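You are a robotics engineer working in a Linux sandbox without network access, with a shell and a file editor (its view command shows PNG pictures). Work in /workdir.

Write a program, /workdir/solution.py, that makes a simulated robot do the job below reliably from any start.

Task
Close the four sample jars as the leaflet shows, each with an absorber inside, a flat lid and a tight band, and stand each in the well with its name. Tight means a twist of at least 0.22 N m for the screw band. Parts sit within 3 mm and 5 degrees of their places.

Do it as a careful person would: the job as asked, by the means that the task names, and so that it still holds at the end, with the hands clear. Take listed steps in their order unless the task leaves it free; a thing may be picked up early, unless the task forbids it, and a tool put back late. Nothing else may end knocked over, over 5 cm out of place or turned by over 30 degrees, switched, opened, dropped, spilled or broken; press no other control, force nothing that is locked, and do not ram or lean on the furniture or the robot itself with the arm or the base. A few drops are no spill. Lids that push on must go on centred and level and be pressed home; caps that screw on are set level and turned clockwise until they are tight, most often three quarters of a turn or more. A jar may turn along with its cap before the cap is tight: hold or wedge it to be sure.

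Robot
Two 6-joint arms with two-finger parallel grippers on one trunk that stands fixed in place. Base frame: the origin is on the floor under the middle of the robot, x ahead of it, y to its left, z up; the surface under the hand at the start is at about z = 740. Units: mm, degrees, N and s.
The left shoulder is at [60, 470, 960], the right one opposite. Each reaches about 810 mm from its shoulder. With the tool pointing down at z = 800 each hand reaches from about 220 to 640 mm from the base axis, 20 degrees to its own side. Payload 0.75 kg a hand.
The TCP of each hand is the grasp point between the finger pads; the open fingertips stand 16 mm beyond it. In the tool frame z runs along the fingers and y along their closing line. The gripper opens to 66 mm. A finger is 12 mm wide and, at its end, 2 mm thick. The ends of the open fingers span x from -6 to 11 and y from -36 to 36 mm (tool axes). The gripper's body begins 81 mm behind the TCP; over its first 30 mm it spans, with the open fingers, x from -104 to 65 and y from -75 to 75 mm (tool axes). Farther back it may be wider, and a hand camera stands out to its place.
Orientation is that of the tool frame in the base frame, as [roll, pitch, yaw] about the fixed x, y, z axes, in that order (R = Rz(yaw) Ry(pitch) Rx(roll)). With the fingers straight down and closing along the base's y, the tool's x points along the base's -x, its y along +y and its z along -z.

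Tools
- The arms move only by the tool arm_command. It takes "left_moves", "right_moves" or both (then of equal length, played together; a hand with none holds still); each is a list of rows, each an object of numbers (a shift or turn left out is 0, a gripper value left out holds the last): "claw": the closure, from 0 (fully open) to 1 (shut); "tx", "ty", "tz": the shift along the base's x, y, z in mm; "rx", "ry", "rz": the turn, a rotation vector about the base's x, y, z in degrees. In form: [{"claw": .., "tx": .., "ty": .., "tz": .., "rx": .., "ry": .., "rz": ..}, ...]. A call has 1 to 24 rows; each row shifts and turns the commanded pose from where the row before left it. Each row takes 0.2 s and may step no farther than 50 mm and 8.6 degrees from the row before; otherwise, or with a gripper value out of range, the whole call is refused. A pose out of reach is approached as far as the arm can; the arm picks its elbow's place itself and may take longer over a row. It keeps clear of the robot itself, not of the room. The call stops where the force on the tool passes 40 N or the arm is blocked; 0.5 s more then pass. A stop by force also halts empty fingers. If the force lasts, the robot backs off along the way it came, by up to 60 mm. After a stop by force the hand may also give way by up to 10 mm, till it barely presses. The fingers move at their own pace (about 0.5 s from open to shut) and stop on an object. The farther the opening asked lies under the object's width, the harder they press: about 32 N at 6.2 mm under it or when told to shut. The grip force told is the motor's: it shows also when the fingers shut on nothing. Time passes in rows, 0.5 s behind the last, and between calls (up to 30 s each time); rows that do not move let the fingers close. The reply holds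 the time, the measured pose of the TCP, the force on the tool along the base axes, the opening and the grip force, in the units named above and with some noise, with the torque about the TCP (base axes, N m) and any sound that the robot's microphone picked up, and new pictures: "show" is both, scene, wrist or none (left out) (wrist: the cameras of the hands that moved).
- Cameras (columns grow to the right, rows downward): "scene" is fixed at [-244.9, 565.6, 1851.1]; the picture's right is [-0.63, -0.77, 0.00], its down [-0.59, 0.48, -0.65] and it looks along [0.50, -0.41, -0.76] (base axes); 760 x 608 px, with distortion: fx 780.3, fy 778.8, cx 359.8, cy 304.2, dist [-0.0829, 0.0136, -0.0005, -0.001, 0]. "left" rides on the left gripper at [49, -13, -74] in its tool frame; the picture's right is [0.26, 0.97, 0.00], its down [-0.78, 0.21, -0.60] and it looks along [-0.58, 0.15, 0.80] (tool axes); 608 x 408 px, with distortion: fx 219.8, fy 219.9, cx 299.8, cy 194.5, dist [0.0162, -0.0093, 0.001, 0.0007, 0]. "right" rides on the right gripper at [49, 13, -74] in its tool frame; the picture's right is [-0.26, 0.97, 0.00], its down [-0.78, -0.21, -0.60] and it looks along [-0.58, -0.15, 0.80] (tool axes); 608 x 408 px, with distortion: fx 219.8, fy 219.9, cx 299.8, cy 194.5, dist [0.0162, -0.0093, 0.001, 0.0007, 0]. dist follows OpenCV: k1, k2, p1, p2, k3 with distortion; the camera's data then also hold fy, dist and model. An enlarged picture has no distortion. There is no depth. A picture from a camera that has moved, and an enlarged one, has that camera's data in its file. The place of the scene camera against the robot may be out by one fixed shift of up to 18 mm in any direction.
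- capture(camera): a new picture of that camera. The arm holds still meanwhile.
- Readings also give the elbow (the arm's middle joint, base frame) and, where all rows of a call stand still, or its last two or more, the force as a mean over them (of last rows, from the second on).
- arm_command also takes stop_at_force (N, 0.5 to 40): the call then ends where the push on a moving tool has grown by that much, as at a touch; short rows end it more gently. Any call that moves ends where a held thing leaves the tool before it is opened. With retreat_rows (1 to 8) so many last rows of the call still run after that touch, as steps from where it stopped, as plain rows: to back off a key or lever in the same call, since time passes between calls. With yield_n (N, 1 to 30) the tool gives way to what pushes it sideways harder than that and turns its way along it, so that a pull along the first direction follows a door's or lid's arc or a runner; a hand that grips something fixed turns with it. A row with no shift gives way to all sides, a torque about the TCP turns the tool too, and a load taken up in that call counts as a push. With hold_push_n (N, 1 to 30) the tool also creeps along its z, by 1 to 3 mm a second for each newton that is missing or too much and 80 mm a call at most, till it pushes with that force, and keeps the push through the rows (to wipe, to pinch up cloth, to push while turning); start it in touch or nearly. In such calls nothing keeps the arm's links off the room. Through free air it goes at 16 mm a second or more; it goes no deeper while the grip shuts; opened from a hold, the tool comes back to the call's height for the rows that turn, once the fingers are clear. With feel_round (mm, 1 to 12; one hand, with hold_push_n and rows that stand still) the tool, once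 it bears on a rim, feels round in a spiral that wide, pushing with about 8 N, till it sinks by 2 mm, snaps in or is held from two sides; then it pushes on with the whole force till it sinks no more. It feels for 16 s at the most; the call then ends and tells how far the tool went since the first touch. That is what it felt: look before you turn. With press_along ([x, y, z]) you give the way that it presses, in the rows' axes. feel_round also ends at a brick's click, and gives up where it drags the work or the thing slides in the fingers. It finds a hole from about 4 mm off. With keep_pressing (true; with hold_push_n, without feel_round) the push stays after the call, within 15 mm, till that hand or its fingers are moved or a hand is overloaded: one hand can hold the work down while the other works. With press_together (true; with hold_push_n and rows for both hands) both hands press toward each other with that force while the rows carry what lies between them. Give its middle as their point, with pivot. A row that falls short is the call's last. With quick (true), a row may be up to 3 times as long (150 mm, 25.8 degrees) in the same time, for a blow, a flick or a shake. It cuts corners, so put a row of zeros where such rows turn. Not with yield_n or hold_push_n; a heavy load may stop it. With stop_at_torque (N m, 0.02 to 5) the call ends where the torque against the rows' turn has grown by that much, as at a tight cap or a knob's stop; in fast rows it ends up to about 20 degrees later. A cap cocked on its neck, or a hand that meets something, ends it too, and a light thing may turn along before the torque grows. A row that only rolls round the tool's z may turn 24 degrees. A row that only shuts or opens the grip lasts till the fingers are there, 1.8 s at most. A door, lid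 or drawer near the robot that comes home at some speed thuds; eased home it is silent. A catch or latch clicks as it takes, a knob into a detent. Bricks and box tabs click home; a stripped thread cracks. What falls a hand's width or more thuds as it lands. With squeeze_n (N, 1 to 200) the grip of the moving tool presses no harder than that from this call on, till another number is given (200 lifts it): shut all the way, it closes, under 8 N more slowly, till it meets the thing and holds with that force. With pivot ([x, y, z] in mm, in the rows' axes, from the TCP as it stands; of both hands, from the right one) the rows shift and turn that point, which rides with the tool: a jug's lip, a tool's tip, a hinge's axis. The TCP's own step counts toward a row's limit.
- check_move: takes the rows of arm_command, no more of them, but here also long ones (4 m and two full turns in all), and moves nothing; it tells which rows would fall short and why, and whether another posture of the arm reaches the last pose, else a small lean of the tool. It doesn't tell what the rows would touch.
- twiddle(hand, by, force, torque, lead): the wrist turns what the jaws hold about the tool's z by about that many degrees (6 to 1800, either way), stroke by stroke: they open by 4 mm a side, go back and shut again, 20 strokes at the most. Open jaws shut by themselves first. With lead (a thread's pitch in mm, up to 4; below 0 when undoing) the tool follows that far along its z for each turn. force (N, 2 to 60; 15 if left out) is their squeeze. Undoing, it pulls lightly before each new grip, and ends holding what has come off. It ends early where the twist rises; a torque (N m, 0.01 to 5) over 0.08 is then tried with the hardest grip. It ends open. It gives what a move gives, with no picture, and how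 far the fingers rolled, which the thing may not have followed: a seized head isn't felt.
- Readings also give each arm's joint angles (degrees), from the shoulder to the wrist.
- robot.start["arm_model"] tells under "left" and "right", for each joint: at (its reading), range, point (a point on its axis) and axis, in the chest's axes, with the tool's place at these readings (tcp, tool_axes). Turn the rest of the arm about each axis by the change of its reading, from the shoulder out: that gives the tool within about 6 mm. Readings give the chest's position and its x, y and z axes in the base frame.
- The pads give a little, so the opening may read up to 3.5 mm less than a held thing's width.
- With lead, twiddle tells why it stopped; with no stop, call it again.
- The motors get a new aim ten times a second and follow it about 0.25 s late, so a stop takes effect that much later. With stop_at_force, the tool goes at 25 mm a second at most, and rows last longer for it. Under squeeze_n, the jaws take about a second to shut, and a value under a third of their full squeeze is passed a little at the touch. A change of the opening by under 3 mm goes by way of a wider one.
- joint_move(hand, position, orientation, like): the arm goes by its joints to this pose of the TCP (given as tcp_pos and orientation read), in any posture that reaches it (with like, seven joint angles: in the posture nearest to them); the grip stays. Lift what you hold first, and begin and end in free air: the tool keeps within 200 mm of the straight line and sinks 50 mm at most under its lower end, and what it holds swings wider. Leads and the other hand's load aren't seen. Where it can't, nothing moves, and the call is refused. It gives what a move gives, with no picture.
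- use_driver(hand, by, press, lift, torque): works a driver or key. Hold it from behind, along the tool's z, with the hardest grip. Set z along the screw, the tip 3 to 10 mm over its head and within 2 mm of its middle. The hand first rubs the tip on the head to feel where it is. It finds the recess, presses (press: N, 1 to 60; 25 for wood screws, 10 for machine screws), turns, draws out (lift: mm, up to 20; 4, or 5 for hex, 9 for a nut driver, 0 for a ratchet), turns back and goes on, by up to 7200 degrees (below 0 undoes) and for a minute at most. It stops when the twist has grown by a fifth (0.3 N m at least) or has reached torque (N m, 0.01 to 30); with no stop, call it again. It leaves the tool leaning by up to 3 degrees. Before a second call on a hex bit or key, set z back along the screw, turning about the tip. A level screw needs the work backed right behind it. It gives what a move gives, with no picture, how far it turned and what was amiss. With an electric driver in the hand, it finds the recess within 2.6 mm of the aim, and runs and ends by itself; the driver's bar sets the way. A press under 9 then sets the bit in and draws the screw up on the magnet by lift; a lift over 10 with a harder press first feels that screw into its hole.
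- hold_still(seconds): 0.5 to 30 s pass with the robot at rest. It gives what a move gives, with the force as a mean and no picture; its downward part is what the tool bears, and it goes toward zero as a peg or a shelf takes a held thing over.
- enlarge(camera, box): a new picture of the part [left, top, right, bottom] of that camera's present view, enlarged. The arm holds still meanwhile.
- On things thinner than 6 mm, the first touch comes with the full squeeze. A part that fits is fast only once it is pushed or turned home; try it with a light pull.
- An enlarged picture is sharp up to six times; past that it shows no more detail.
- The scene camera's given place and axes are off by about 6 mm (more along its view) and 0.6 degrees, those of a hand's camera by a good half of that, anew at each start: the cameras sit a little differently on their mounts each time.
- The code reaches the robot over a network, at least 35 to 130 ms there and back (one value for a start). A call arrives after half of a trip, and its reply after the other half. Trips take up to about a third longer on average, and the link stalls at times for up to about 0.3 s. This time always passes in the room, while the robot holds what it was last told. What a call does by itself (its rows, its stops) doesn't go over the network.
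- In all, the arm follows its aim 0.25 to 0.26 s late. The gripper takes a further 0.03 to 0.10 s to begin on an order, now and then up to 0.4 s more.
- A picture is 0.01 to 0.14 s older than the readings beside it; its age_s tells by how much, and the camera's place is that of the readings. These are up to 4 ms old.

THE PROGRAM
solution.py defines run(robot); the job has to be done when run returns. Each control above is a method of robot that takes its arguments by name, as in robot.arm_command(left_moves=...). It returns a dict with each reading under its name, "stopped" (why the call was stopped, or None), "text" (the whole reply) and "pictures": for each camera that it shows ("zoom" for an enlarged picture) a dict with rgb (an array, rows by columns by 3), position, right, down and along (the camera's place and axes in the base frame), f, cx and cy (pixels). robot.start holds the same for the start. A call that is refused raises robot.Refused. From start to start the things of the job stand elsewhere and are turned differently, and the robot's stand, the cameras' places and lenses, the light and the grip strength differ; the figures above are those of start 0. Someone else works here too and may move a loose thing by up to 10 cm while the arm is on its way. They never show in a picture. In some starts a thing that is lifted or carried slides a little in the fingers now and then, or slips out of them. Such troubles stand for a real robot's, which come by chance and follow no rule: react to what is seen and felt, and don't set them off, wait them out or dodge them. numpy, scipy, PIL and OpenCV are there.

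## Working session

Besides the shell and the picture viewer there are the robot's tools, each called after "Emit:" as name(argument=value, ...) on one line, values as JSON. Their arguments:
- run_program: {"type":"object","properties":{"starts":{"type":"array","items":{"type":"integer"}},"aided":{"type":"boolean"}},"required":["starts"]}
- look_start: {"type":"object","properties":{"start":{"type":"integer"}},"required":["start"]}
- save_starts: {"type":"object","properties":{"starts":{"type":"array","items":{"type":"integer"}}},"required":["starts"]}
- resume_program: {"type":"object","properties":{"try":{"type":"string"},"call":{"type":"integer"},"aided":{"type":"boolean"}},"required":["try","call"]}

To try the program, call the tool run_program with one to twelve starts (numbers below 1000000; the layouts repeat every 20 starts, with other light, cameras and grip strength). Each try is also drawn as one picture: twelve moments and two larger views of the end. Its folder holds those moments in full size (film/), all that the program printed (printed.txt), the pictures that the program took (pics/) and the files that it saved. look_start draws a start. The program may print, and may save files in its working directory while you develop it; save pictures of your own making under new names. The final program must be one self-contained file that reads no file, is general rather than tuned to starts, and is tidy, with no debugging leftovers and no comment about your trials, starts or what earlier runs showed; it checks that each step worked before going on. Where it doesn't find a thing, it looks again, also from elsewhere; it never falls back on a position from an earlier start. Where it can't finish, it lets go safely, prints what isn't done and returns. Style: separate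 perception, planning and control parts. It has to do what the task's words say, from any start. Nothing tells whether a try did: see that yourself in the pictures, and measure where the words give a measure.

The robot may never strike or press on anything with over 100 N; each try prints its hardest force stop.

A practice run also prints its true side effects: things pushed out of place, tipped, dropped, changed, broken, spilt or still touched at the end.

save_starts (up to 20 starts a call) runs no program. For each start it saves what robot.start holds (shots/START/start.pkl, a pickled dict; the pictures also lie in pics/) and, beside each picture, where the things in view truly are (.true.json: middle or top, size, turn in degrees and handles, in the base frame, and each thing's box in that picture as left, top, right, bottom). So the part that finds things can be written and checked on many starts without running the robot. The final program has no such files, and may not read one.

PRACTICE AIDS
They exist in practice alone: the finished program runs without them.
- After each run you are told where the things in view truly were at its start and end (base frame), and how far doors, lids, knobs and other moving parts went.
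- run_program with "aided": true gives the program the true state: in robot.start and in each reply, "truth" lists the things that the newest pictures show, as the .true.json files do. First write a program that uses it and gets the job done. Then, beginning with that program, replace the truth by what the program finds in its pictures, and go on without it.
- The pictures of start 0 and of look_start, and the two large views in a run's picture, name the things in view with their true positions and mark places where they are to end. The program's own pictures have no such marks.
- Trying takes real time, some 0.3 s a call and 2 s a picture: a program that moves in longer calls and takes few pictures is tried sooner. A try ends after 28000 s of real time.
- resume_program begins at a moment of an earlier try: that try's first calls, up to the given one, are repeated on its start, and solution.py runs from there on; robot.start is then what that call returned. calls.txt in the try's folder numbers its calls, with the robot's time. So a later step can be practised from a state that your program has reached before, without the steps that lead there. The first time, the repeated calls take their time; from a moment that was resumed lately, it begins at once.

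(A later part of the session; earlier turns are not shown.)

```bash
cd /workdir; ls; wc -l src/* exp/*; cat mk.sh; cat src/a_geometry.py
```

```text
exp
mk.sh
pics
runs
shots
solution.py
src
start0
tmp
  158 src/a_geometry.py
  248 src/b_perception.py
  199 src/b_things.py
   71 src/c_calibration.py
   53 src/d_planning.py
  135 src/e_control.py
   74 exp/base.py
   74 exp/common.py
   17 exp/e1.py
   18 exp/e10.py
   23 exp/e11.py
   14 exp/e12.py
   22 exp/e13.py
   15 exp/e14.py
   45 exp/e15.py
   16 exp/e16.py
   23 exp/e17.py
   24 exp/e18.py
   20 exp/e19.py
   30 exp/e2.py
   22 exp/e20.py
   37 exp/e21.py
   24 exp/e3.py
   28 exp/e4.py
    5 exp/e5.py
   19 exp/e6.py
   40 exp/e7.py
   48 exp/e8.py
    9 exp/e9.py
   78 exp/fit.py
   20 exp/vis.py
 1609 total
#!/bin/bash
cd /workdir; cat src/[a-e]_*.py exp/common.py exp/$1.py > solution.py; python -c "import ast;ast.parse(open('solution.py').read())"
"""Close four sample jars as the leaflet shows and leave each in the well with its name.

Parts of the program:
  geometry     poses and the arm's kinematic chain
  perception   finds things in pictures and fits their outlines
  calibration  learns each arm's joint offsets and camera mount from views of the holder
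  planning     chooses grasps, viewpoints and a place for the holder
  control      moves an arm against its joint friction
  job          the leaflet's steps, each with its check

Units: mm, degrees, N. Poses are 4 x 4 matrices.
"""
import cv2
import numpy as np
from scipy.optimize import least_squares

# ======================================================================== geometry

UP = np.array([0.0, 0.0, 1.0])
HANDS = ("left", "right")


def norm(v):
    return float(np.linalg.norm(v))


def unit(v):
    return np.asarray(v, float) / max(norm(v), 1e-12)


def rot(vector):
    """Rotation matrix of a rotation vector."""
    return cv2.Rodrigues(np.radians(np.asarray(vector, float)))[0]


def rotvec(R):
    """Rotation vector of a rotation matrix (under a half turn)."""
    v = 0.5 * np.array([R[2, 1] - R[1, 2], R[0, 2] - R[2, 0], R[1, 0] - R[0, 1]])
    return unit(v) * np.degrees(np.arctan2(norm(v), 0.5 * (np.trace(R) - 1)))


def rot_z(angle):
    return rot([0, 0, angle])


def rot_between(a, b):
    """The smallest rotation that takes direction a to direction b."""
    return rot(unit(np.cross(a, b)) * angle_between(a, b))


def angle_between(a, b):
    return float(np.degrees(np.arctan2(norm(np.cross(a, b)), np.dot(a, b))))


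def angle_about(axis, a, b):
    """The turn about axis that takes a to b."""
    a, b = a - axis * (a @ axis), b - axis * (b @ axis)
    return float(np.degrees(np.arctan2(np.cross(a, b) @ axis, a @ b)))


def azimuth(v):
    return float(np.degrees(np.arctan2(v[1], v[0])))


def wrap(angle):
    return (angle + 180.0) % 360.0 - 180.0


def orthonormal(M):
    u, _, vt = np.linalg.svd(np.asarray(M, float))
    return u @ vt


def pose(position=(0, 0, 0), R=np.eye(3)):
    T = np.eye(4)
    T[:3, :3], T[:3, 3] = R, position
    return T


def inv(T):
    return pose(-T[:3, :3].T @ T[:3, 3], T[:3, :3].T)


def apply(T, points):
    return np.asarray(points, float) @ T[:3, :3].T + T[:3, 3]


def shifted(T, shift):
    return pose(T[:3, 3] + shift, T[:3, :3])


def from_rpy(angles):
    return rot_z(angles[2]) @ rot([0, angles[1], 0]) @ rot([angles[0], 0, 0])


def to_rpy(R):
    return np.degrees([np.arctan2(R[2, 1], R[2, 2]), -np.arcsin(R[2, 0]), np.arctan2(R[1, 0], R[0, 0])])


def tool_axes(heading, lean=0.0):
    """Fingers down, then leant so that they point toward heading; the closing line stays level."""
    return rot_z(heading) @ rot([0, -lean, 0]) @ np.diag([-1.0, 1.0, -1.0])


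class Chain:
    """The six turning joints of one arm, as the robot describes them."""

    JOINTS = [0, 1, 3, 4, 5, 6]

    def __init__(self, start, hand):
        model = start["arm_model"][hand]
        chest = pose(start["chest position"], orthonormal(np.transpose(start["chest axes"])))
        self.home = np.array(model["at"])[self.JOINTS]
        self.limits = np.array(model["range"])[self.JOINTS]
        self.points = apply(chest, model["point"])[self.JOINTS]
        self.axes = np.array([unit(chest[:3, :3] @ a) for a in np.array(model["axis"])[self.JOINTS]])
        self.tool = chest @ pose(model["tcp"], orthonormal(np.transpose(model["tool_axes"])))
        self.shoulder, self.elbow, self.wrist = self.points[[1, 2, 4]]
        self.wrist_in_tool = apply(inv(self.tool), self.wrist)
        self.upper, self.fore = norm(self.elbow - self.shoulder), norm(self.wrist - self.elbow)

    def link(self, joint, turn):
        R = rot(self.axes[joint] * turn)
        return pose(self.points[joint] - R @ self.points[joint], R)

    def forward(self, q):
        T = np.eye(4)
        for joint, turn in enumerate(q - self.home):
            T = T @ self.link(joint, turn)
        return T @ self.tool

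    def span(self, T):
        """Distance from the shoulder to the wrist for the tool pose T."""
        return norm(apply(T, self.wrist_in_tool) - self.shoulder)

    def inverse(self, T):
        """Joint angles for T with the elbow up and the wrist bent down."""
        return self.solve(T @ inv(self.forward(self.solve(T))) @ T)

    def solve(self, T):
        """The same in closed form, for axes that meet exactly."""
        axes, d = self.axes, np.zeros(6)
        wrist = apply(T, self.wrist_in_tool) - self.shoulder
        d[0] = angle_about(axes[0], self.wrist - self.shoulder, wrist)
        bend = (wrist @ wrist - self.upper ** 2 - self.fore ** 2) / (2 * self.upper * self.fore)
        d[2] = np.degrees(np.arccos(np.clip(bend, -1, 1)))
        d[2] -= angle_about(axes[2], self.elbow - self.shoulder, self.wrist - self.elbow)
        d[1] = angle_about(axes[1], apply(self.link(2, d[2]), self.wrist) - self.shoulder,
                           rot(-axes[0] * d[0]) @ wrist)
        arm = rot(axes[0] * d[0]) @ rot(axes[1] * d[1]) @ rot(axes[2] * d[2])
        rest = arm.T @ T[:3, :3] @ self.tool[:3, :3].T
        along = self.tool[:3, 2]
        forearm = unit(self.wrist - self.elbow)
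        d[4] = angle_between(forearm, rest @ along) - angle_about(axes[4], forearm, along)
        d[3] = angle_about(axes[3], rot(axes[4] * d[4]) @ along, rest @ along)
        spin = (rot(axes[3] * d[3]) @ rot(axes[4] * d[4])).T @ rest
        d[5] = angle_about(axes[5], axes[4], spin @ axes[4])
        return wrap(self.home + d)
```

```bash
cd /workdir; cat src/b_perception.py
```

```text
# ====================================================================== perception

TABLE_Z = 740.0
HOLDER_SIZE = (180.0, 190.0, 26.0)
WELL_RADIUS = 28.85
WELLS = {"tomato": (-46.0, 52.0), "spinach": (46.0, 52.0), "pumpkin": (-46.0, -36.0), "beet": (46.0, -36.0)}
LABEL_SIZE, LABEL_BELOW = (56.0, 16.0), 41.5
# The step in log red, green and blue from the holder's wood to each label.
LABEL_STEP = {"tomato": (0.15, -0.65, -0.35), "spinach": (-0.8, -0.1, -0.25),
              "pumpkin": (0.25, 0.15, -0.4), "beet": (-0.55, -0.8, 0.1)}
TIP_Z = 16.0
LIGHTER, DARKER, ANY = unit([1, 1, 1]), -unit([1, 1, 1]), np.zeros(3)


class View:
    """A picture and its camera. Points to project are given in the base frame."""

    def __init__(self, picture, camera=None):
        self.rgb = np.asarray(picture["rgb"])
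        self.size = np.array(self.rgb.shape[1::-1])
        self.focal = np.array([picture["f"], picture.get("fy", picture["f"])])
        self.centre = np.array([picture["cx"], picture["cy"]])
        self.dist = np.array(picture.get("dist", np.zeros(5)), float)
        self.camera = stated_camera(picture) if camera is None else camera
        self.log = np.log(cv2.GaussianBlur(self.rgb.astype(np.float32), (0, 0), 0.7) + 10)
        self.free = np.ones(self.rgb.shape[:2], np.uint8)

    def local(self, points):
        return apply(inv(self.camera), points)

    def project(self, points):
        p = self.local(points)
        depth = np.maximum(p[..., 2], 1e-3)
        x, y = p[..., 0] / depth, p[..., 1] / depth
        if self.dist.any():
            k1, k2, p1, p2, k3 = self.dist
            r2 = np.minimum(x * x + y * y, 3.2)
            gain = 1 + r2 * (k1 + r2 * (k2 + r2 * k3))
            x, y = (x * gain + 2 * p1 * x * y + p2 * (r2 + 2 * x * x),
                    y * gain + 2 * p2 * x * y + p1 * (r2 + 2 * y * y))
        return np.clip(np.stack([x, y], -1) * self.focal + self.centre, -1e4, 1e4)

    def scale(self, point):
        """Pixels per mm at a point."""
        return self.focal[0] / max(self.local(point)[2], 10.0)

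    def sample(self, image, pixels):
        pixels = pixels.astype(np.float32)
        return cv2.remap(image, pixels[..., 0], pixels[..., 1], cv2.INTER_LINEAR, borderMode=cv2.BORDER_REPLICATE)

    def shows(self, pixels):
        """Which pixels lie in the picture and clear of the fingers."""
        inside = ((pixels > 2) & (pixels < self.size - 3)).all(-1)
        at = np.clip(np.rint(pixels).astype(int), 0, self.size - 1)
        return inside & (self.free[at[..., 1], at[..., 0]] > 0)

    def hide(self, points, margin=0.0):
        """Mark the convex hull of these points, and margin mm around it, as hidden."""
        hull = cv2.convexHull(np.rint(self.project(points)).astype(np.int32))
        cv2.fillConvexPoly(self.free, hull, 0)
        if margin:
            cv2.polylines(self.free, [hull], True, 0, int(2 * margin * self.scale(np.mean(points, 0))) + 1)

    def ground(self, centre, half, cell):
        """The level plane through centre as a map: its points, their log colours, and which are seen."""
        steps = np.arange(-int(half / cell), int(half / cell) + 1) * cell
        points = np.stack(np.broadcast_arrays(centre[0] + steps[None], centre[1] + steps[:, None], centre[2]), -1)
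        pixels = self.project(points)
        blur = np.clip(0.4 * cell * self.focal[0] / norm(centre - self.camera[:3, 3]), 0.3, 4.0)
        colours = self.sample(cv2.GaussianBlur(self.log, (0, 0), blur), pixels)
        return points, colours, self.shows(pixels) & (self.local(points)[..., 2] > 10)


def stated_camera(picture):
    return pose(picture["position"], orthonormal(np.transpose([picture[k] for k in ("right", "down", "along")])))


def chroma(colours):
    """Red against green and green against blue, from log colours."""
    return np.stack([colours[..., 0] - colours[..., 1], colours[..., 1] - colours[..., 2]], -1)


# An outline is an array with a row for each of its points: the point, the direction of the
# edge there, the direction out of the shape, and the colour step expected on the way out.

def line_outline(a, b, out, step, gap=3.0):
    a, b = np.asarray(a, float), np.asarray(b, float)
    return np.array([np.r_[a + f * (b - a), unit(b - a), out, step]
                     for f in np.linspace(0, 1, max(2, int(norm(b - a) / gap)))])


def circle_outline(centre, radius, step, count=60):
    angles = np.arange(count) * 2 * np.pi / count
    out = np.c_[np.cos(angles), np.sin(angles), 0 * angles]
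    return np.c_[np.asarray(centre) + radius * out, np.cross(UP, out), out, np.tile(step, (count, 1))]


def box_outline(centre, size, step, gap=3.0, corner=1.5):
    sides = []
    for out in np.array([[1.0, 0, 0], [-1, 0, 0], [0, 1, 0], [0, -1, 0]]):
        along = np.cross(UP, out)
        middle = np.asarray(centre) + out * (np.abs(out[:2]) @ size[:2]) / 2
        half = along * (np.abs(along[:2]) @ size[:2] / 2 - corner)
        sides.append(line_outline(middle - half, middle + half, out, step, gap))
    return np.vstack(sides)


def holder_outline():
    parts = [box_outline((0, 0, 0), HOLDER_SIZE, ANY, gap=5.0, corner=10.0)]
    for name, (x, y) in WELLS.items():
        parts.append(circle_outline((x, y, 0), WELL_RADIUS, LIGHTER))
        parts.append(box_outline((x, y - LABEL_BELOW, 0), LABEL_SIZE, -unit(LABEL_STEP[name])))
    return np.vstack(parts)


def finger_outline(width):
    """The edges of both fingertips that the hand's camera sees against the room, in the tool frame."""
    parts = []
    for side in (-1, 1):
        def at(x, y, z):
            return np.array([x, side * (width / 2 + y), z])
        parts += [line_outline(at(0.0, 0, TIP_Z), at(7.7, 0, TIP_Z), UP, LIGHTER, 0.5),
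                  line_outline(at(-2.4, 0.4, 14.5), at(-9.2, 2.2, -5), (-1, 0, 0), LIGHTER, 1.0),
                  line_outline(at(8.7, 2.7, 14.5), at(12.7, 10.8, -5), (1, side, 0), LIGHTER, 1.0)]
    return np.vstack(parts)


def finger_hulls(width):
    """Corner points round each finger, in the tool frame."""
    blade = [[-2, 0, 16.5], [9.5, 0, 16.5], [8.5, 2.1, 16.5], [-20, 0, -40], [22, 0, -40], [21, 26, -40], [-20, 26, -40]]
    root = [[x, y, z] for x in (-20, 23) for y in (0, 45) for z in (-38, -60)]
    return [(np.add(corners, [0, width / 2, 0])) * [1, side, 1] for side in (-1, 1) for corners in (blade, root)]


HOLDER_OUTLINE = holder_outline()


class Fit:
    """An outline laid on a picture: its pose, and how well the picture bears it out."""

    def __init__(self, T, information, seen, good):
        self.pose, self.information, self.seen, self.good = T, information, seen, good
        self.position, self.axis = T[:3, 3], T[:3, 2]
        self.count = int(good.sum())
        self.support = good.sum() / max(seen.sum(), 1)


def find_edges(view, outline, T, reach):
    """Look across the outline, reach pixels each way, for the edge that each point belongs to."""
    points = apply(T, outline[:, :3])
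    pixels = view.project(points)
    along = view.project(points + 0.1 * outline[:, 3:6] @ T[:3, :3].T) - pixels
    along /= np.linalg.norm(along, axis=1, keepdims=True) + 1e-9
    across = along[:, ::-1] * [1, -1]
    outward = view.project(points + 0.1 * outline[:, 6:9] @ T[:3, :3].T) - pixels
    across *= np.where((outward * across).sum(1, keepdims=True) < 0, -1, 1)
    pitch = max(0.7, reach / 14)
    offsets = np.arange(-int(reach / pitch) - 3, int(reach / pitch) + 4) * pitch
    line = pixels[:, None] + offsets[None, :, None] * across[:, None]
    profile = sum(view.sample(view.log, line + side * along[:, None]) for side in (-1.5, 0, 1.5)) / 3
    change, expected = profile[:, 2:] - profile[:, :-2], outline[:, None, 9:]
    score = np.where(expected.any(2), (change * expected).sum(2), np.linalg.norm(change, axis=2))
    before, here, after, offsets = score[:, :-2], score[:, 1:-1], score[:, 2:], offsets[2:-2]
    peaks = np.where((here >= before) & (here >= after) & view.shows(line[:, 2:-2]), here, 0)
    best = np.arange(len(points)), np.argmax(np.minimum(peaks, 0.3 + 0.2 * peaks)
                                             * np.exp(-0.7 * (offsets / reach) ** 2), 1)
    bend = np.minimum(before[best] - 2 * here[best] + after[best], -1e-6)
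    offset = offsets[best[1]] + pitch * np.clip(0.5 * (before[best] - after[best]) / bend, -0.5, 0.5)
    seen = view.shows(pixels) & (view.local(points)[:, 2] > 10)
    return pixels + offset[:, None] * across, across, np.clip((peaks[best] - 0.03) / 0.1, 0, 1) * seen, seen


def fit_outline(view, outline, guess, reach, spread, prior=None):
    """Move an outline from guess onto the picture's edges, searching reach mm at first.

    spread: how far the pose may be expected from prior (the guess if left out), as shifts
    along and turns about the base's axes.
    """
    T, prior = guess.copy(), guess if prior is None else prior
    stiffness = np.diag(0.5 / np.asarray(spread, float) ** 2)
    reach = max(reach * view.scale(T[:3, 3]), 2.0)
    for reach in np.geomspace(reach, 2.0, max(2, int(np.log(reach / 2) / 0.4) + 2)):
        hits, across, strength, seen = find_edges(view, outline, T, reach)
        for round_ in range(5):
            points = apply(T, outline[:, :3])
            error = ((hits - view.project(points)) * across).sum(1)
            local = view.local(points)
            depth = np.maximum(local[:, 2:], 10.0)
            slope = across * view.focal / depth
            slope = np.c_[slope, -(slope * local[:, :2]).sum(1, keepdims=True) / depth] @ view.camera[:3, :3].T
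            J = np.c_[slope, np.radians(np.cross(points - T[:3, 3], slope))]
            weight = strength / (1 + (error / max(0.5 * reach * 0.72 ** round_, 0.7)) ** 2) ** 2
            weight = weight * 0.25 / max(1.0, reach / 4) ** 2
            information = J.T @ (J * weight[:, None])
            back = np.r_[prior[:3, 3] - T[:3, 3], rotvec(prior[:3, :3] @ T[:3, :3].T)]
            change = np.linalg.solve(information + stiffness, J.T @ (weight * error) + stiffness @ back)
            T = pose(T[:3, 3] + change[:3], rot(change[3:]) @ T[:3, :3])
    return Fit(T, information, seen, (np.abs(error) < 1.2) & (strength > 0.3))


def label_template(yaw, cell):
    """What the four labels add to the colour of the wood round them, for a holder turned by yaw."""
    steps = np.arange(-int(110 / cell), int(110 / cell) + 1) * cell
    x, y = np.moveaxis(np.stack(np.meshgrid(steps, steps), -1) @ rot_z(yaw)[:2, :2], -1, 0)
    template = np.zeros(x.shape + (2,), np.float32)
    for name, (wx, wy) in WELLS.items():
        dx, dy = np.abs(x - wx) - LABEL_SIZE[0] / 2, np.abs(y - wy + LABEL_BELOW) - LABEL_SIZE[1] / 2
        label = (dx < 0) & (dy < 0)
        around = (dx < 8) & (dy < 10) & ~label
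        colour = unit(chroma(np.array(LABEL_STEP[name])))
        template[label] += colour / label.sum()
        template[around] -= colour / around.sum()
    return template


def find_holder(view, near, radius, yaws=range(0, 360, 6), tilt=0.5):
    """The holder's top (a Fit) within radius of near, or None. tilt: the camera's likely error."""
    cell = 2.5
    points, colours, seen = view.ground(np.r_[near[:2], TABLE_Z + HOLDER_SIZE[2]], radius + 112, cell)
    seen &= colours.max(2) > np.log(50)
    if seen.sum() < 500:
        return None
    tint = chroma(colours)
    tint = np.where(seen[..., None], np.clip(tint - np.median(tint[seen], 0), -0.7, 0.7), 0).astype(np.float32)
    guesses = []
    for yaw in yaws:
        template = label_template(yaw, cell)
        _, score, _, (j, i) = cv2.minMaxLoc(cv2.matchTemplate(tint, template, cv2.TM_CCORR))
        guesses.append((score, pose(points[i + len(template) // 2, j + len(template) // 2], rot_z(yaw))))
    spread = [30, 30, 4 * tilt, tilt, tilt, 10]
    best = None
    for _, guess in sorted(guesses, key=lambda g: -g[0])[:5]:
        for reach in (5.0, 10.0):
            fit = fit_outline(view, HOLDER_OUTLINE, guess, reach, spread)
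            fit = fit_outline(view, HOLDER_OUTLINE, fit.pose, 4.0, spread, guess)
            if best is None or fit.count > best.count:
                best = fit
        if best.support > 0.7 and best.count > 250:
            break
    return best if best.support > 0.5 and best.count > 150 else None


def find_fingertips(view, tool, width):
    """The point midway between the fingertips in the base frame, or None."""
    fit = fit_outline(view, finger_outline(width), tool, 12.0, [6, 6, 6, 0.01, 0.01, 0.01])
    return apply(fit.pose, [0, 0, TIP_Z]) if fit.count > 0.6 * len(fit.good) else None
```

```bash
cd /workdir; cat src/b_things.py
```

```text
# A jar's origin is the middle of its filling's top; a lid's or band's the middle of its top face;
# a sachet's the middle of its stripe, with x out of the printed face. z is up through the thing.
# For each kind: its radius, and how far it reaches below and above its origin.
EXTENT = {"jar": (28.0, 34.3, 23.7), "lid": (26.2, 4.6, 0.0), "band": (29.5, 14.0, 0.0), "sachet": (15.0, 22.0, 6.0)}
JAR_PROFILE = [(25.2, 23.7), (28.0, 8.7), (28.0, -12.0), (28.0, -33.3)]  # radius and height
BAND_PROFILE = [(28.75, 0.0), (29.3, -13.5)]
FILLING_RADIUS, MOUTH_RADIUS, BAND_HOLE, STRIPE_Z = 24.7, 22.0, 21.6, 768.0
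FILLING_TINT = {"tomato": (0.82, 0.35), "spinach": (-0.34, 0.63), "pumpkin": (0.36, 0.9), "beet": (0.72, -0.46)}
BAND_TINT, WOOD_TINT, WHITE_TINT = (0.12, 0.37), (0.22, 0.35), (0.02, 0.05)


class Thing:
    """A jar, lid, band or sachet where it was seen. Only jars have a name."""

    def __init__(self, kind, T, name=None, quality=0.0):
        self.kind, self.pose, self.name, self.quality = kind, T, name, quality
        self.position, self.axis = T[:3, 3], T[:3, 2]
        self.radius, self.below, self.above = EXTENT[kind]
        self.tilt = angle_between(self.axis, UP)
        self.top = self.position[2] + self.above + self.radius * np.sin(np.radians(self.tilt))

    def at(self, T):
        return Thing(self.kind, T, self.name, self.quality)

    def apart(self, point):
        return norm((self.position - point)[:2])


def ray_radius(outline, eye, z):
    """How far from the axis the lines of sight to an outline's points pass the height z."""
    points = outline[:, :3]
    return np.linalg.norm((points + (eye - points) * (z - points[:, 2:]) / (eye[2] - points[:, 2:]))[:, :2], axis=1)


def silhouette(profile, eye):
    """The parts of a stack of circles that form its outer contour as seen from eye."""
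    parts = []
    for radius, z in profile:
        circle = circle_outline((0, 0, z), radius, ANY, 90)
        parts.append(circle[np.all([ray_radius(circle, eye, h) > r + 0.15 for r, h in profile if h != z], 0)])
    return parts


def thing_outline(thing, view):
    eye = apply(inv(thing.pose), view.camera[:3, 3])
    if thing.kind == "lid":
        return circle_outline((0, 0, 0), 26.15, ANY, 90)
    if thing.kind == "band":
        return np.vstack([circle_outline((0, 0, 0), r, ANY, 90) for r in (BAND_HOLE, BAND_PROFILE[0][0])]
                         + silhouette(BAND_PROFILE, eye)[1:])
    red, blue = np.subtract(FILLING_TINT[thing.name], (0.12, 0.2)) * [1, -1]
    filling = circle_outline((0, 0, 0), FILLING_RADIUS, unit((red + blue) / 3 - np.array([red, 0, blue])), 120)
    clear = (ray_radius(filling, eye, 23.7) < MOUTH_RADIUS) & (ray_radius(filling, eye, 13.0) < MOUTH_RADIUS + 0.5)
    return np.vstack(silhouette(JAR_PROFILE, eye) + [filling[clear]])


def fit_thing(view, guess, reach, shift, tilt):
    """A round thing moved from guess onto the picture; it may be shift mm and tilt degrees off."""
    thing, spread = guess, np.r_[np.broadcast_to(shift, 3), tilt, tilt, 0.01]
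    for reach in (reach, max(1.0, reach / 3)):
        fit = fit_outline(view, thing_outline(thing, view), thing.pose, reach, spread, guess.pose)
        thing = thing.at(fit.pose)
    thing.quality = fit.count / max(fit.seen.sum(), 0.6 * len(fit.seen))
    return thing


def fit_any_tilt(view, guess):
    """The same for a thing that may lie level or lean any way."""
    best = fit_thing(view, guess, 5.0, 12.0, 0.5)
    best.quality += 0.05
    for turn in range(0, 360, 60):
        if best.quality < 0.92:
            leaning = guess.at(pose(guess.position, rot(rot_z(turn) @ [22.0, 0, 0])))
            best = max(best, fit_thing(view, leaning, 4.0, 12.0, 10.0), key=lambda thing: thing.quality)
    return best


def like(colours, tint, within):
    """Where log colours have about this tint and are not black."""
    return (np.linalg.norm(chroma(colours) - tint, axis=-1) < within) & (colours.max(-1) > np.log(45))


def is_white(colours):
    return (colours[..., 0] - colours[..., 2] < 0.3) & like(colours, WHITE_TINT, 0.3) & (colours.min(-1) > np.log(80))


def ring_kernel(inner, outer, cell):
    steps = np.arange(-int(outer / cell) - 1, int(outer / cell) + 2) * cell
    spots = steps[None] + 1j * steps[:, None]
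    ring = (np.abs(spots) >= inner) & (np.abs(spots) <= outer)
    return (ring / ring.sum()).astype(np.float32), np.angle(spots)


def share(mask, inner, outer, cell):
    """For each cell of a map, the share of a ring round it that lies in mask."""
    return cv2.filter2D(mask.astype(np.float32), -1, ring_kernel(inner, outer, cell)[0], borderType=cv2.BORDER_CONSTANT)


def roundness(colours, seen, radius, cell):
    """For each cell of a map, how much of a circle round it runs along an edge."""
    channels = np.dstack([colours.mean(2), 2 * chroma(colours)])
    field = ((cv2.Sobel(channels, -1, 1, 0) + 1j * cv2.Sobel(channels, -1, 0, 1)) ** 2).sum(2)
    field *= cv2.erode(seen.astype(np.uint8), np.ones((3, 3))) / (np.abs(field) + (0.15 * cell) ** 2)
    ring, angle = ring_kernel(radius - 1.2, radius + 1.2, cell)
    return sum(cv2.filter2D(part.astype(np.float32), -1, ring * wave(2 * angle), borderType=cv2.BORDER_CONSTANT)
               for part, wave in ((field.real, np.cos), (field.imag, np.sin)))


def peaks(score, points, least, most):
    """The points of a map where score peaks above least, best first."""
    found, score = [], score.copy()
    while len(found) < most and score.max() > least:
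        found.append(points.reshape(-1, 3)[score.argmax()])
        score[np.linalg.norm(points - found[-1], axis=2) < 30] = 0
    return found


def map_around(view, centre, radius):
    """A level map for things within radius of centre: cell, points, colours, seen, and where to look."""
    cell = 1.5 if radius > 100 else 1.0
    points, colours, seen = view.ground(centre, radius + 32, cell)
    return cell, points, colours, seen, np.linalg.norm(points - centre, axis=2) < radius


def spot_jars(view, centre, radius):
    """Rough places of the jars near centre, from the colour of their fillings."""
    cell, points, colours, seen, near = map_around(view, centre, radius)
    found = []
    for name, tint in FILLING_TINT.items():
        mask = like(colours, tint, 0.27) & seen
        score = (share(mask, 0, 15, cell) + share(mask, 0, 27, cell)) / 2 * near
        found += [Thing("jar", pose(point), name, score.max()) for point in peaks(score, points, 0.5, 1)]
    return found


def find_jars(view, centre, radius):
    eye, found = view.camera[:3, 3], []
    for spot in spot_jars(view, centre, radius):
        guesses = [spot.at(pose(eye + (spot.position - eye) * (centre[2] + rise - eye[2]) / (centre[2] - eye[2])))
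                   for rise in (-7, 7)]
        found.append(max((fit_any_tilt(view, guess) for guess in guesses), key=lambda jar: jar.quality))
    return [jar for jar in found if jar.quality > 0.6]


def tinted(view, thing, radius, tint, within):
    """Whether the top of a thing, at this radius, has about this tint."""
    pixels = view.project(apply(thing.pose, circle_outline((0, 0, 0), radius, ANY, 24)[:, :3]))
    pixels = pixels[view.shows(pixels)]
    return len(pixels) > 0 and like(view.sample(view.log, pixels[None]), tint, within).mean() > 0.6


def find_lids(view, centre, radius):
    cell, points, colours, seen, near = map_around(view, centre, radius)
    score = roundness(colours, seen, 26.0, cell) * share(like(colours, WHITE_TINT, 0.2), 0, 20, cell) * near
    found = [fit_thing(view, Thing("lid", pose(point)), 4.0, 12.0, 0.5) for point in peaks(score, points, 0.25, 6)]
    return [lid for lid in found if lid.quality > 0.7 and tinted(view, lid, 22.5, WHITE_TINT, 0.2)]


def find_bands(view, centre, radius):
    cell, points, colours, seen, near = map_around(view, centre, radius)
    score = roundness(colours, seen, 21.6, cell) + roundness(colours, seen, 28.75, cell)
    score *= share(like(colours, BAND_TINT, 0.2), 23, 27, cell) * near / 2
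    found = [fit_any_tilt(view, Thing("band", pose(point))) for point in peaks(score, points, 0.16, 6)]
    return [band for band in found if band.quality > 0.62 and tinted(view, band, 25.2, BAND_TINT, 0.22)]


def blobs(mask, points):
    """Each patch of a map's mask as its middle, its long direction, its length and its width."""
    count, labels, stats, _ = cv2.connectedComponentsWithStats(mask.astype(np.uint8))
    for label in range(1, count):
        if stats[label, cv2.CC_STAT_AREA] >= 10:
            patch = points[labels == label]
            spread, axes = np.linalg.eigh(np.cov(patch[:, :2].T))
            yield patch.mean(0), np.r_[axes[:, 1], 0], *np.sqrt(12 * np.abs(spread[::-1]))


def sachet_at(view, middle, along):
    facing = np.cross(UP, along)
    return Thing("sachet", pose(middle, rot_z(azimuth(facing * np.sign(facing @ (view.camera[:3, 3] - middle))))))


def spot_sachets(view, centre, radius):
    """Rough places of the sachets near centre, from the dark marks that they make on their board."""
    cell, points, colours, seen, near = map_around(view, centre, radius)
    light = colours.mean(2)
    dark = cv2.morphologyEx(light, cv2.MORPH_BLACKHAT, np.ones((int(15 / cell),) * 2)) > 0.3
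    dark &= (share(is_white(colours) & seen, 20, 26, cell) > 0.6) & seen & near
    return [sachet_at(view, middle, along) for middle, along, length, width in blobs(dark, points)
            if 20 < length < 42 and width < 18]


def find_sachets(view, centre, radius):
    """Upright sachets near centre, by the red stripe on their white face."""
    points, colours, seen = view.ground(np.r_[centre[:2], STRIPE_Z], radius + 14, 0.4)
    red = cv2.morphologyEx(((chroma(colours)[..., 0] > 0.4) & seen).astype(np.uint8), cv2.MORPH_OPEN, np.ones((2, 2)))
    return [sachet_at(view, middle, along) for middle, along, length, width in blobs(red, points)
            if 18 < length < 27 and width < 7]
```

```bash
cd /workdir; cat src/c_calibration.py src/d_planning.py src/e_control.py
```

```text
# ===================================================================== calibration


class Body:
    """An arm as it truly is: its chain, the offsets of its joint readings, and its camera's mount."""

    SPREAD = np.r_[1.5, 1.0, 1.0, 4.0, 1.5, 4.0, [4.0] * 3, [0.3] * 3]

    def __init__(self, start, hand):
        self.chain = Chain(start, hand)
        self.lens = View(start["pictures"][hand], np.eye(4))
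        tool = pose(start[hand + "_tcp_pos"], from_rpy(start[hand + "_orientation"]))
        self.stated_mount = inv(tool) @ stated_camera(start["pictures"][hand])
        self.set(np.zeros(12))

    def set(self, errors):
        self.errors, self.offsets = errors, errors[:6]
        self.mount = pose(self.stated_mount[:3, 3] + errors[6:9], rot(errors[9:]) @ self.stated_mount[:3, :3])

    def tool(self, q):
        return self.chain.forward(q + self.offsets)

    def camera(self, q):
        return self.tool(q) @ self.mount

    def joints(self, T):
        return self.chain.inverse(T) - self.offsets


class Calibration:
    """Fits both bodies, and the holder's place, to sightings of the holder and of the fingertips."""

    def __init__(self, bodies):
        self.bodies = bodies
        self.sightings, self.fingertips, self.places = [], [], []

    def holder(self, place=-1):
        x, y, yaw = self.places[place]
        return pose((x, y, TABLE_Z + HOLDER_SIZE[2]), rot_z(yaw))

    def add_fingertips(self, hand, view, tips):
        self.fingertips.append((hand, view.local(tips)))

    def add_holder(self, hand, q, view, fit, moved):
        """moved: the holder does not stand where it stood at the sighting before."""
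        if moved or not self.places:
            self.places.append(np.r_[fit.position[:2], azimuth(fit.pose[:3, 0])])
        floor = np.diag([0.3] * 3 + [0.08] * 3) ** 2
        whiten = np.linalg.cholesky(np.linalg.inv(np.linalg.inv(fit.information + 1e-4 * np.eye(6)) + floor)).T
        self.sightings.append((hand, q, inv(view.camera) @ fit.pose, whiten, len(self.places) - 1))

    def residuals(self, x):
        for k, hand in enumerate(HANDS):
            self.bodies[hand].set(x[12 * k:12 * k + 12])
        self.places = list(x[24:].reshape(-1, 3))
        parts = [x[:24] / np.tile(Body.SPREAD, 2)]
        for hand, tips in self.fingertips:
            parts.append((apply(self.bodies[hand].mount, tips) - [0, 0, TIP_Z]) / [0.25, 0.2, 0.4])
        for hand, q, relative, whiten, place in self.sightings:
            seen, holder = self.bodies[hand].camera(q) @ relative, self.holder(place)
            parts.append(whiten @ np.r_[seen[:3, 3] - holder[:3, 3], rotvec(seen[:3, :3] @ holder[:3, :3].T)])
        return np.concatenate(parts)

    def solve(self):
        """Fit all; gives each holder sighting's misfit in units of its expected error."""
        x = np.concatenate([self.bodies[hand].errors for hand in HANDS] + self.places)
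        x = least_squares(self.residuals, x, loss="soft_l1", f_scale=2.0, x_scale="jac", max_nfev=25).x
        misfit = self.residuals(x)[24 + 3 * len(self.fingertips):]
        return np.sqrt((misfit.reshape(-1, 6) ** 2).mean(1))


# ======================================================================== planning

GAZE = (300.0, 100.0)  # the middle of what a hand's camera sees clear of the fingers
BODY_CORNERS = np.array([[x, y, z] for x in (-104, 65) for y in (-75, 75) for z in (-81, -130)], float)


def strain(body, T):
    """How awkward the arm's posture is at T; infinite where it should not go."""
    q = body.joints(T)
    room = np.minimum(q - body.chain.limits[:, 0], body.chain.limits[:, 1] - q)
    if q[2] < 30 or q[4] < 14 or room.min() < 6 or abs(q[3]) > 100 or norm(body.tool(q)[:3, 3] - T[:3, 3]) > 1:
        return np.inf
    return (max(0, 55 - q[2]) / 15) ** 2 + (max(0, 40 - q[4]) / 20) ** 2 + (q[3] / 90) ** 2 + (q[5] / 150) ** 2


def bearing(body, point):
    return azimuth(point - body.chain.shoulder)


def gazing(body, target, R, distance, pixel=GAZE):
    """The tool pose with axes R whose camera sees target at that pixel and distance."""
    ray = unit(np.r_[(pixel - body.lens.centre) / body.lens.focal, 1])
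    return pose(target - R @ apply(body.mount, ray * distance), R)


def lowest(T):
    return min(apply(T, BODY_CORNERS)[:, 2].min(), apply(T, [0, 0, TIP_Z])[2] - 15)


def calibration_views(body, holder, count):
    """Views of the holder with the joints set as differently as may be."""
    found = []
    for distance in (230, 300):
        for turn in (-70, -35, 0, 35, 70):
            for lean in (-10, 10, 30, 50):
                for side in (-25, 0, 25):
                    heading = bearing(body, holder)
                    R = rot_z(heading) @ rot([side, 0, 0]) @ tool_axes(0, lean) @ rot_z(turn)
                    T = gazing(body, holder, R, distance)
                    if lowest(T) > SAFE_Z and apply(T, BODY_CORNERS)[:, 0].max() < 640 and strain(body, T) < 2.5:
                        found.append((body.joints(T) * [2, 1, 1, 0.7, 1, 0.5], T))
    chosen = [min(found, key=lambda f: strain(body, f[1]))]
    while len(chosen) < count:
        chosen.append(max(found, key=lambda f: min(norm(f[0] - c[0]) for c in chosen)))
    route = [chosen.pop(0)]
    while chosen:
        route.append(chosen.pop(int(np.argmin([norm(c[0] - route[-1][0]) for c in chosen]))))
    return [T for _, T in route]


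SAFE_Z = 860.0


# ========================================================================= control

OPEN = 66.0
# How far the aim must lead each joint to turn it down (row 0) or up (row 1) against friction and
# sag, with the wrist 500 mm out, and what each further mm adds.
LEAD = np.array([[-0.13, -2.62, -0.8, -0.15, -0.08, -0.2], [0.13, -0.2, -0.28, 0.15, 0.28, 0.27]])
LEAD_GROWTH = np.array([[0, -0.0043, -0.0004, 0, 0, 0], [0, -0.0013, -0.002, 0, 0, 0]])


class Arm:
    """One arm. Poses given to it and told by it are true poses in the base frame."""

    def __init__(self, robot, hand, body):
        self.robot, self.hand, self.body, self.chain = robot, hand, body, body.chain
        self.bias, self.way = np.zeros(6), np.zeros(6, int)
        self.read(robot.start)
        self.aim, self.aim_known = self.read_pose, False

    def read(self, reply):
        self.read_pose = pose(reply[self.hand + "_tcp_pos"], from_rpy(reply[self.hand + "_orientation"]))
        self.q = self.chain.inverse(self.read_pose)
        self.width = reply[self.hand + "_width"]
        self.force = np.array(reply[self.hand + "_ft_force"])
        self.torque = np.array(reply[self.hand + "_ft_torque"])
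        self.reply = reply

    @property
    def pose(self):
        return self.body.tool(self.q)

    def leads(self, q):
        wrist = apply(self.chain.forward(q), self.chain.wrist_in_tool) - self.chain.shoulder
        return LEAD + LEAD_GROWTH * (norm(wrist[:2]) - 500) + self.bias

    def reset_aim(self):
        """Set the robot's commanded pose outright, which rows alone only shift. In free air only."""
        self.aim = self.chain.forward(self.q + self.leads(self.q).mean(0))
        self.read(self.robot.joint_move(hand=self.hand, position=self.aim[:3, 3].tolist(),
                                        orientation=to_rpy(self.aim[:3, :3]).tolist(),
                                        like=np.insert(self.q, 2, 0).tolist()))
        self.aim_known = True

    def send(self, aims, width=None, rest=0, **options):
        """Play a list of aims (poses as read), then rest rows. False if the robot stopped early."""
        rows, last = [], self.aim
        for aim in aims:
            shift, turn = aim[:3, 3] - last[:3, 3], rotvec(aim[:3, :3] @ last[:3, :3].T)
            parts = int(max(norm(shift) / 48, norm(turn) / 8.4)) + 1
            step = np.r_[shift, turn] / parts
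            rows += [dict(zip(("tx", "ty", "tz", "rx", "ry", "rz"), step.tolist())) for _ in range(parts)]
            last = aim
        rows += [{"tz": 0.0} for _ in range(rest)]
        if width is not None:
            rows[0]["claw"] = float(np.clip(1 - width / OPEN, 0, 1))
        for first in range(0, len(rows), 24):
            self.read(self.robot.arm_command(**{self.hand + "_moves": rows[first:first + 24]}, **options))
            if self.reply["stopped"]:
                self.aim, self.aim_known = self.read_pose, False
                return False
        self.aim = last
        return True

    def follow(self, path, learn=True, **options):
        """Take the joints along path, the aim leading each by its friction."""
        path = np.vstack([self.q, path])
        aims, stands = [], self.q.copy()
        for k in range(1, len(path)):
            ahead = path[min(k + 1, len(path) - 1)] - stands
            moves = np.abs(ahead) > 0.04
            self.way = np.where(moves, np.sign(ahead), self.way).astype(int)
            stands = np.where(moves, path[k], stands)
            down, up = self.leads(path[k])
            aims.append(self.chain.forward(path[k] + (up + down) / 2 + self.way * (up - down) / 2))
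        done = self.send(aims, rest=1, **options)
        if done and learn:
            self.bias += 0.25 * np.clip(path[-1] - self.q, -0.5, 0.5)
        return done

    @staticmethod
    def eased(rows):
        """Fractions of the way for each row, slow at both ends."""
        speeds = np.minimum(1.0, np.minimum(np.arange(1, rows + 3), np.arange(rows + 2, 0, -1)) / 3.0)
        return np.cumsum(speeds) / speeds.sum()

    def move(self, target, step=35.0, **options):
        """Go to target through free air by the joints, about step mm a row."""
        if not self.aim_known:
            self.reset_aim()
        goal = self.body.joints(target)
        rows = max(norm(target[:3, 3] - self.pose[:3, 3]) / step, np.abs(goal - self.q).max() / 7.0)
        return self.follow([self.q + f * (goal - self.q) for f in self.eased(int(rows) + 1)], **options)

    def slide(self, target, step=8.0, **options):
        """Go to target in a straight line, about step mm a row."""
        now = self.pose
        shift, turn = target[:3, 3] - now[:3, 3], rotvec(target[:3, :3] @ now[:3, :3].T)
        fractions = self.eased(int(max(norm(shift) / step, norm(turn) / 5.0)) + 1)
        return self.follow([self.body.joints(pose(now[:3, 3] + f * shift, rot(f * turn) @ now[:3, :3]))
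                            for f in fractions], **options)

    def creep(self, change, **options):
        """Add change to the joints' aims in rows so short that the arm does not shake."""
        down, up = self.leads(self.q)
        way = np.where(change != 0, np.sign(change), self.way).astype(int)
        start = self.chain.inverse(self.aim)
        change = change + 0.4 * (way - self.way) * (up - down)
        rows = int(norm(self.chain.forward(start + change)[:3, 3] - self.aim[:3, 3]) / 0.5) + 1
        self.way = way
        return self.send([self.chain.forward(start + change * k / rows) for k in range(1, rows + 1)], **options)

    def slopes(self, point):
        """How far a point of the tool moves for a degree of each joint."""
        return np.transpose([apply(self.body.tool(self.q + turn), point) for turn in np.eye(6) * 0.01]
                            - apply(self.pose, point)) / 0.01

    def trim(self, point, goal, within=0.5, tries=6, joints=(0, 4)):
        """Bring a point of the tool over goal, with the first joint and the wrist."""
        if self.way[1]:
            self.send([self.chain.forward(self.chain.inverse(self.aim) - [0, 0.8 * self.way[1], 0, 0, 0, 0])])
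            self.way[1] = 0
        for _ in range(tries):
            error = (goal - apply(self.pose, point))[:2]
            if norm(error) < within:
                break
            slopes, change = self.slopes(point)[:2, joints], np.zeros(6)
            turns = np.linalg.solve(slopes, error)
            change[list(joints)] = 0.8 * turns * (np.abs(turns) * np.linalg.norm(slopes, axis=0) > 0.6 * within)
            self.creep(change)
        return norm((goal - apply(self.pose, point))[:2])

    def grip(self, width, **options):
        self.send([], width=width, rest=1, **options)
        return self.width
```

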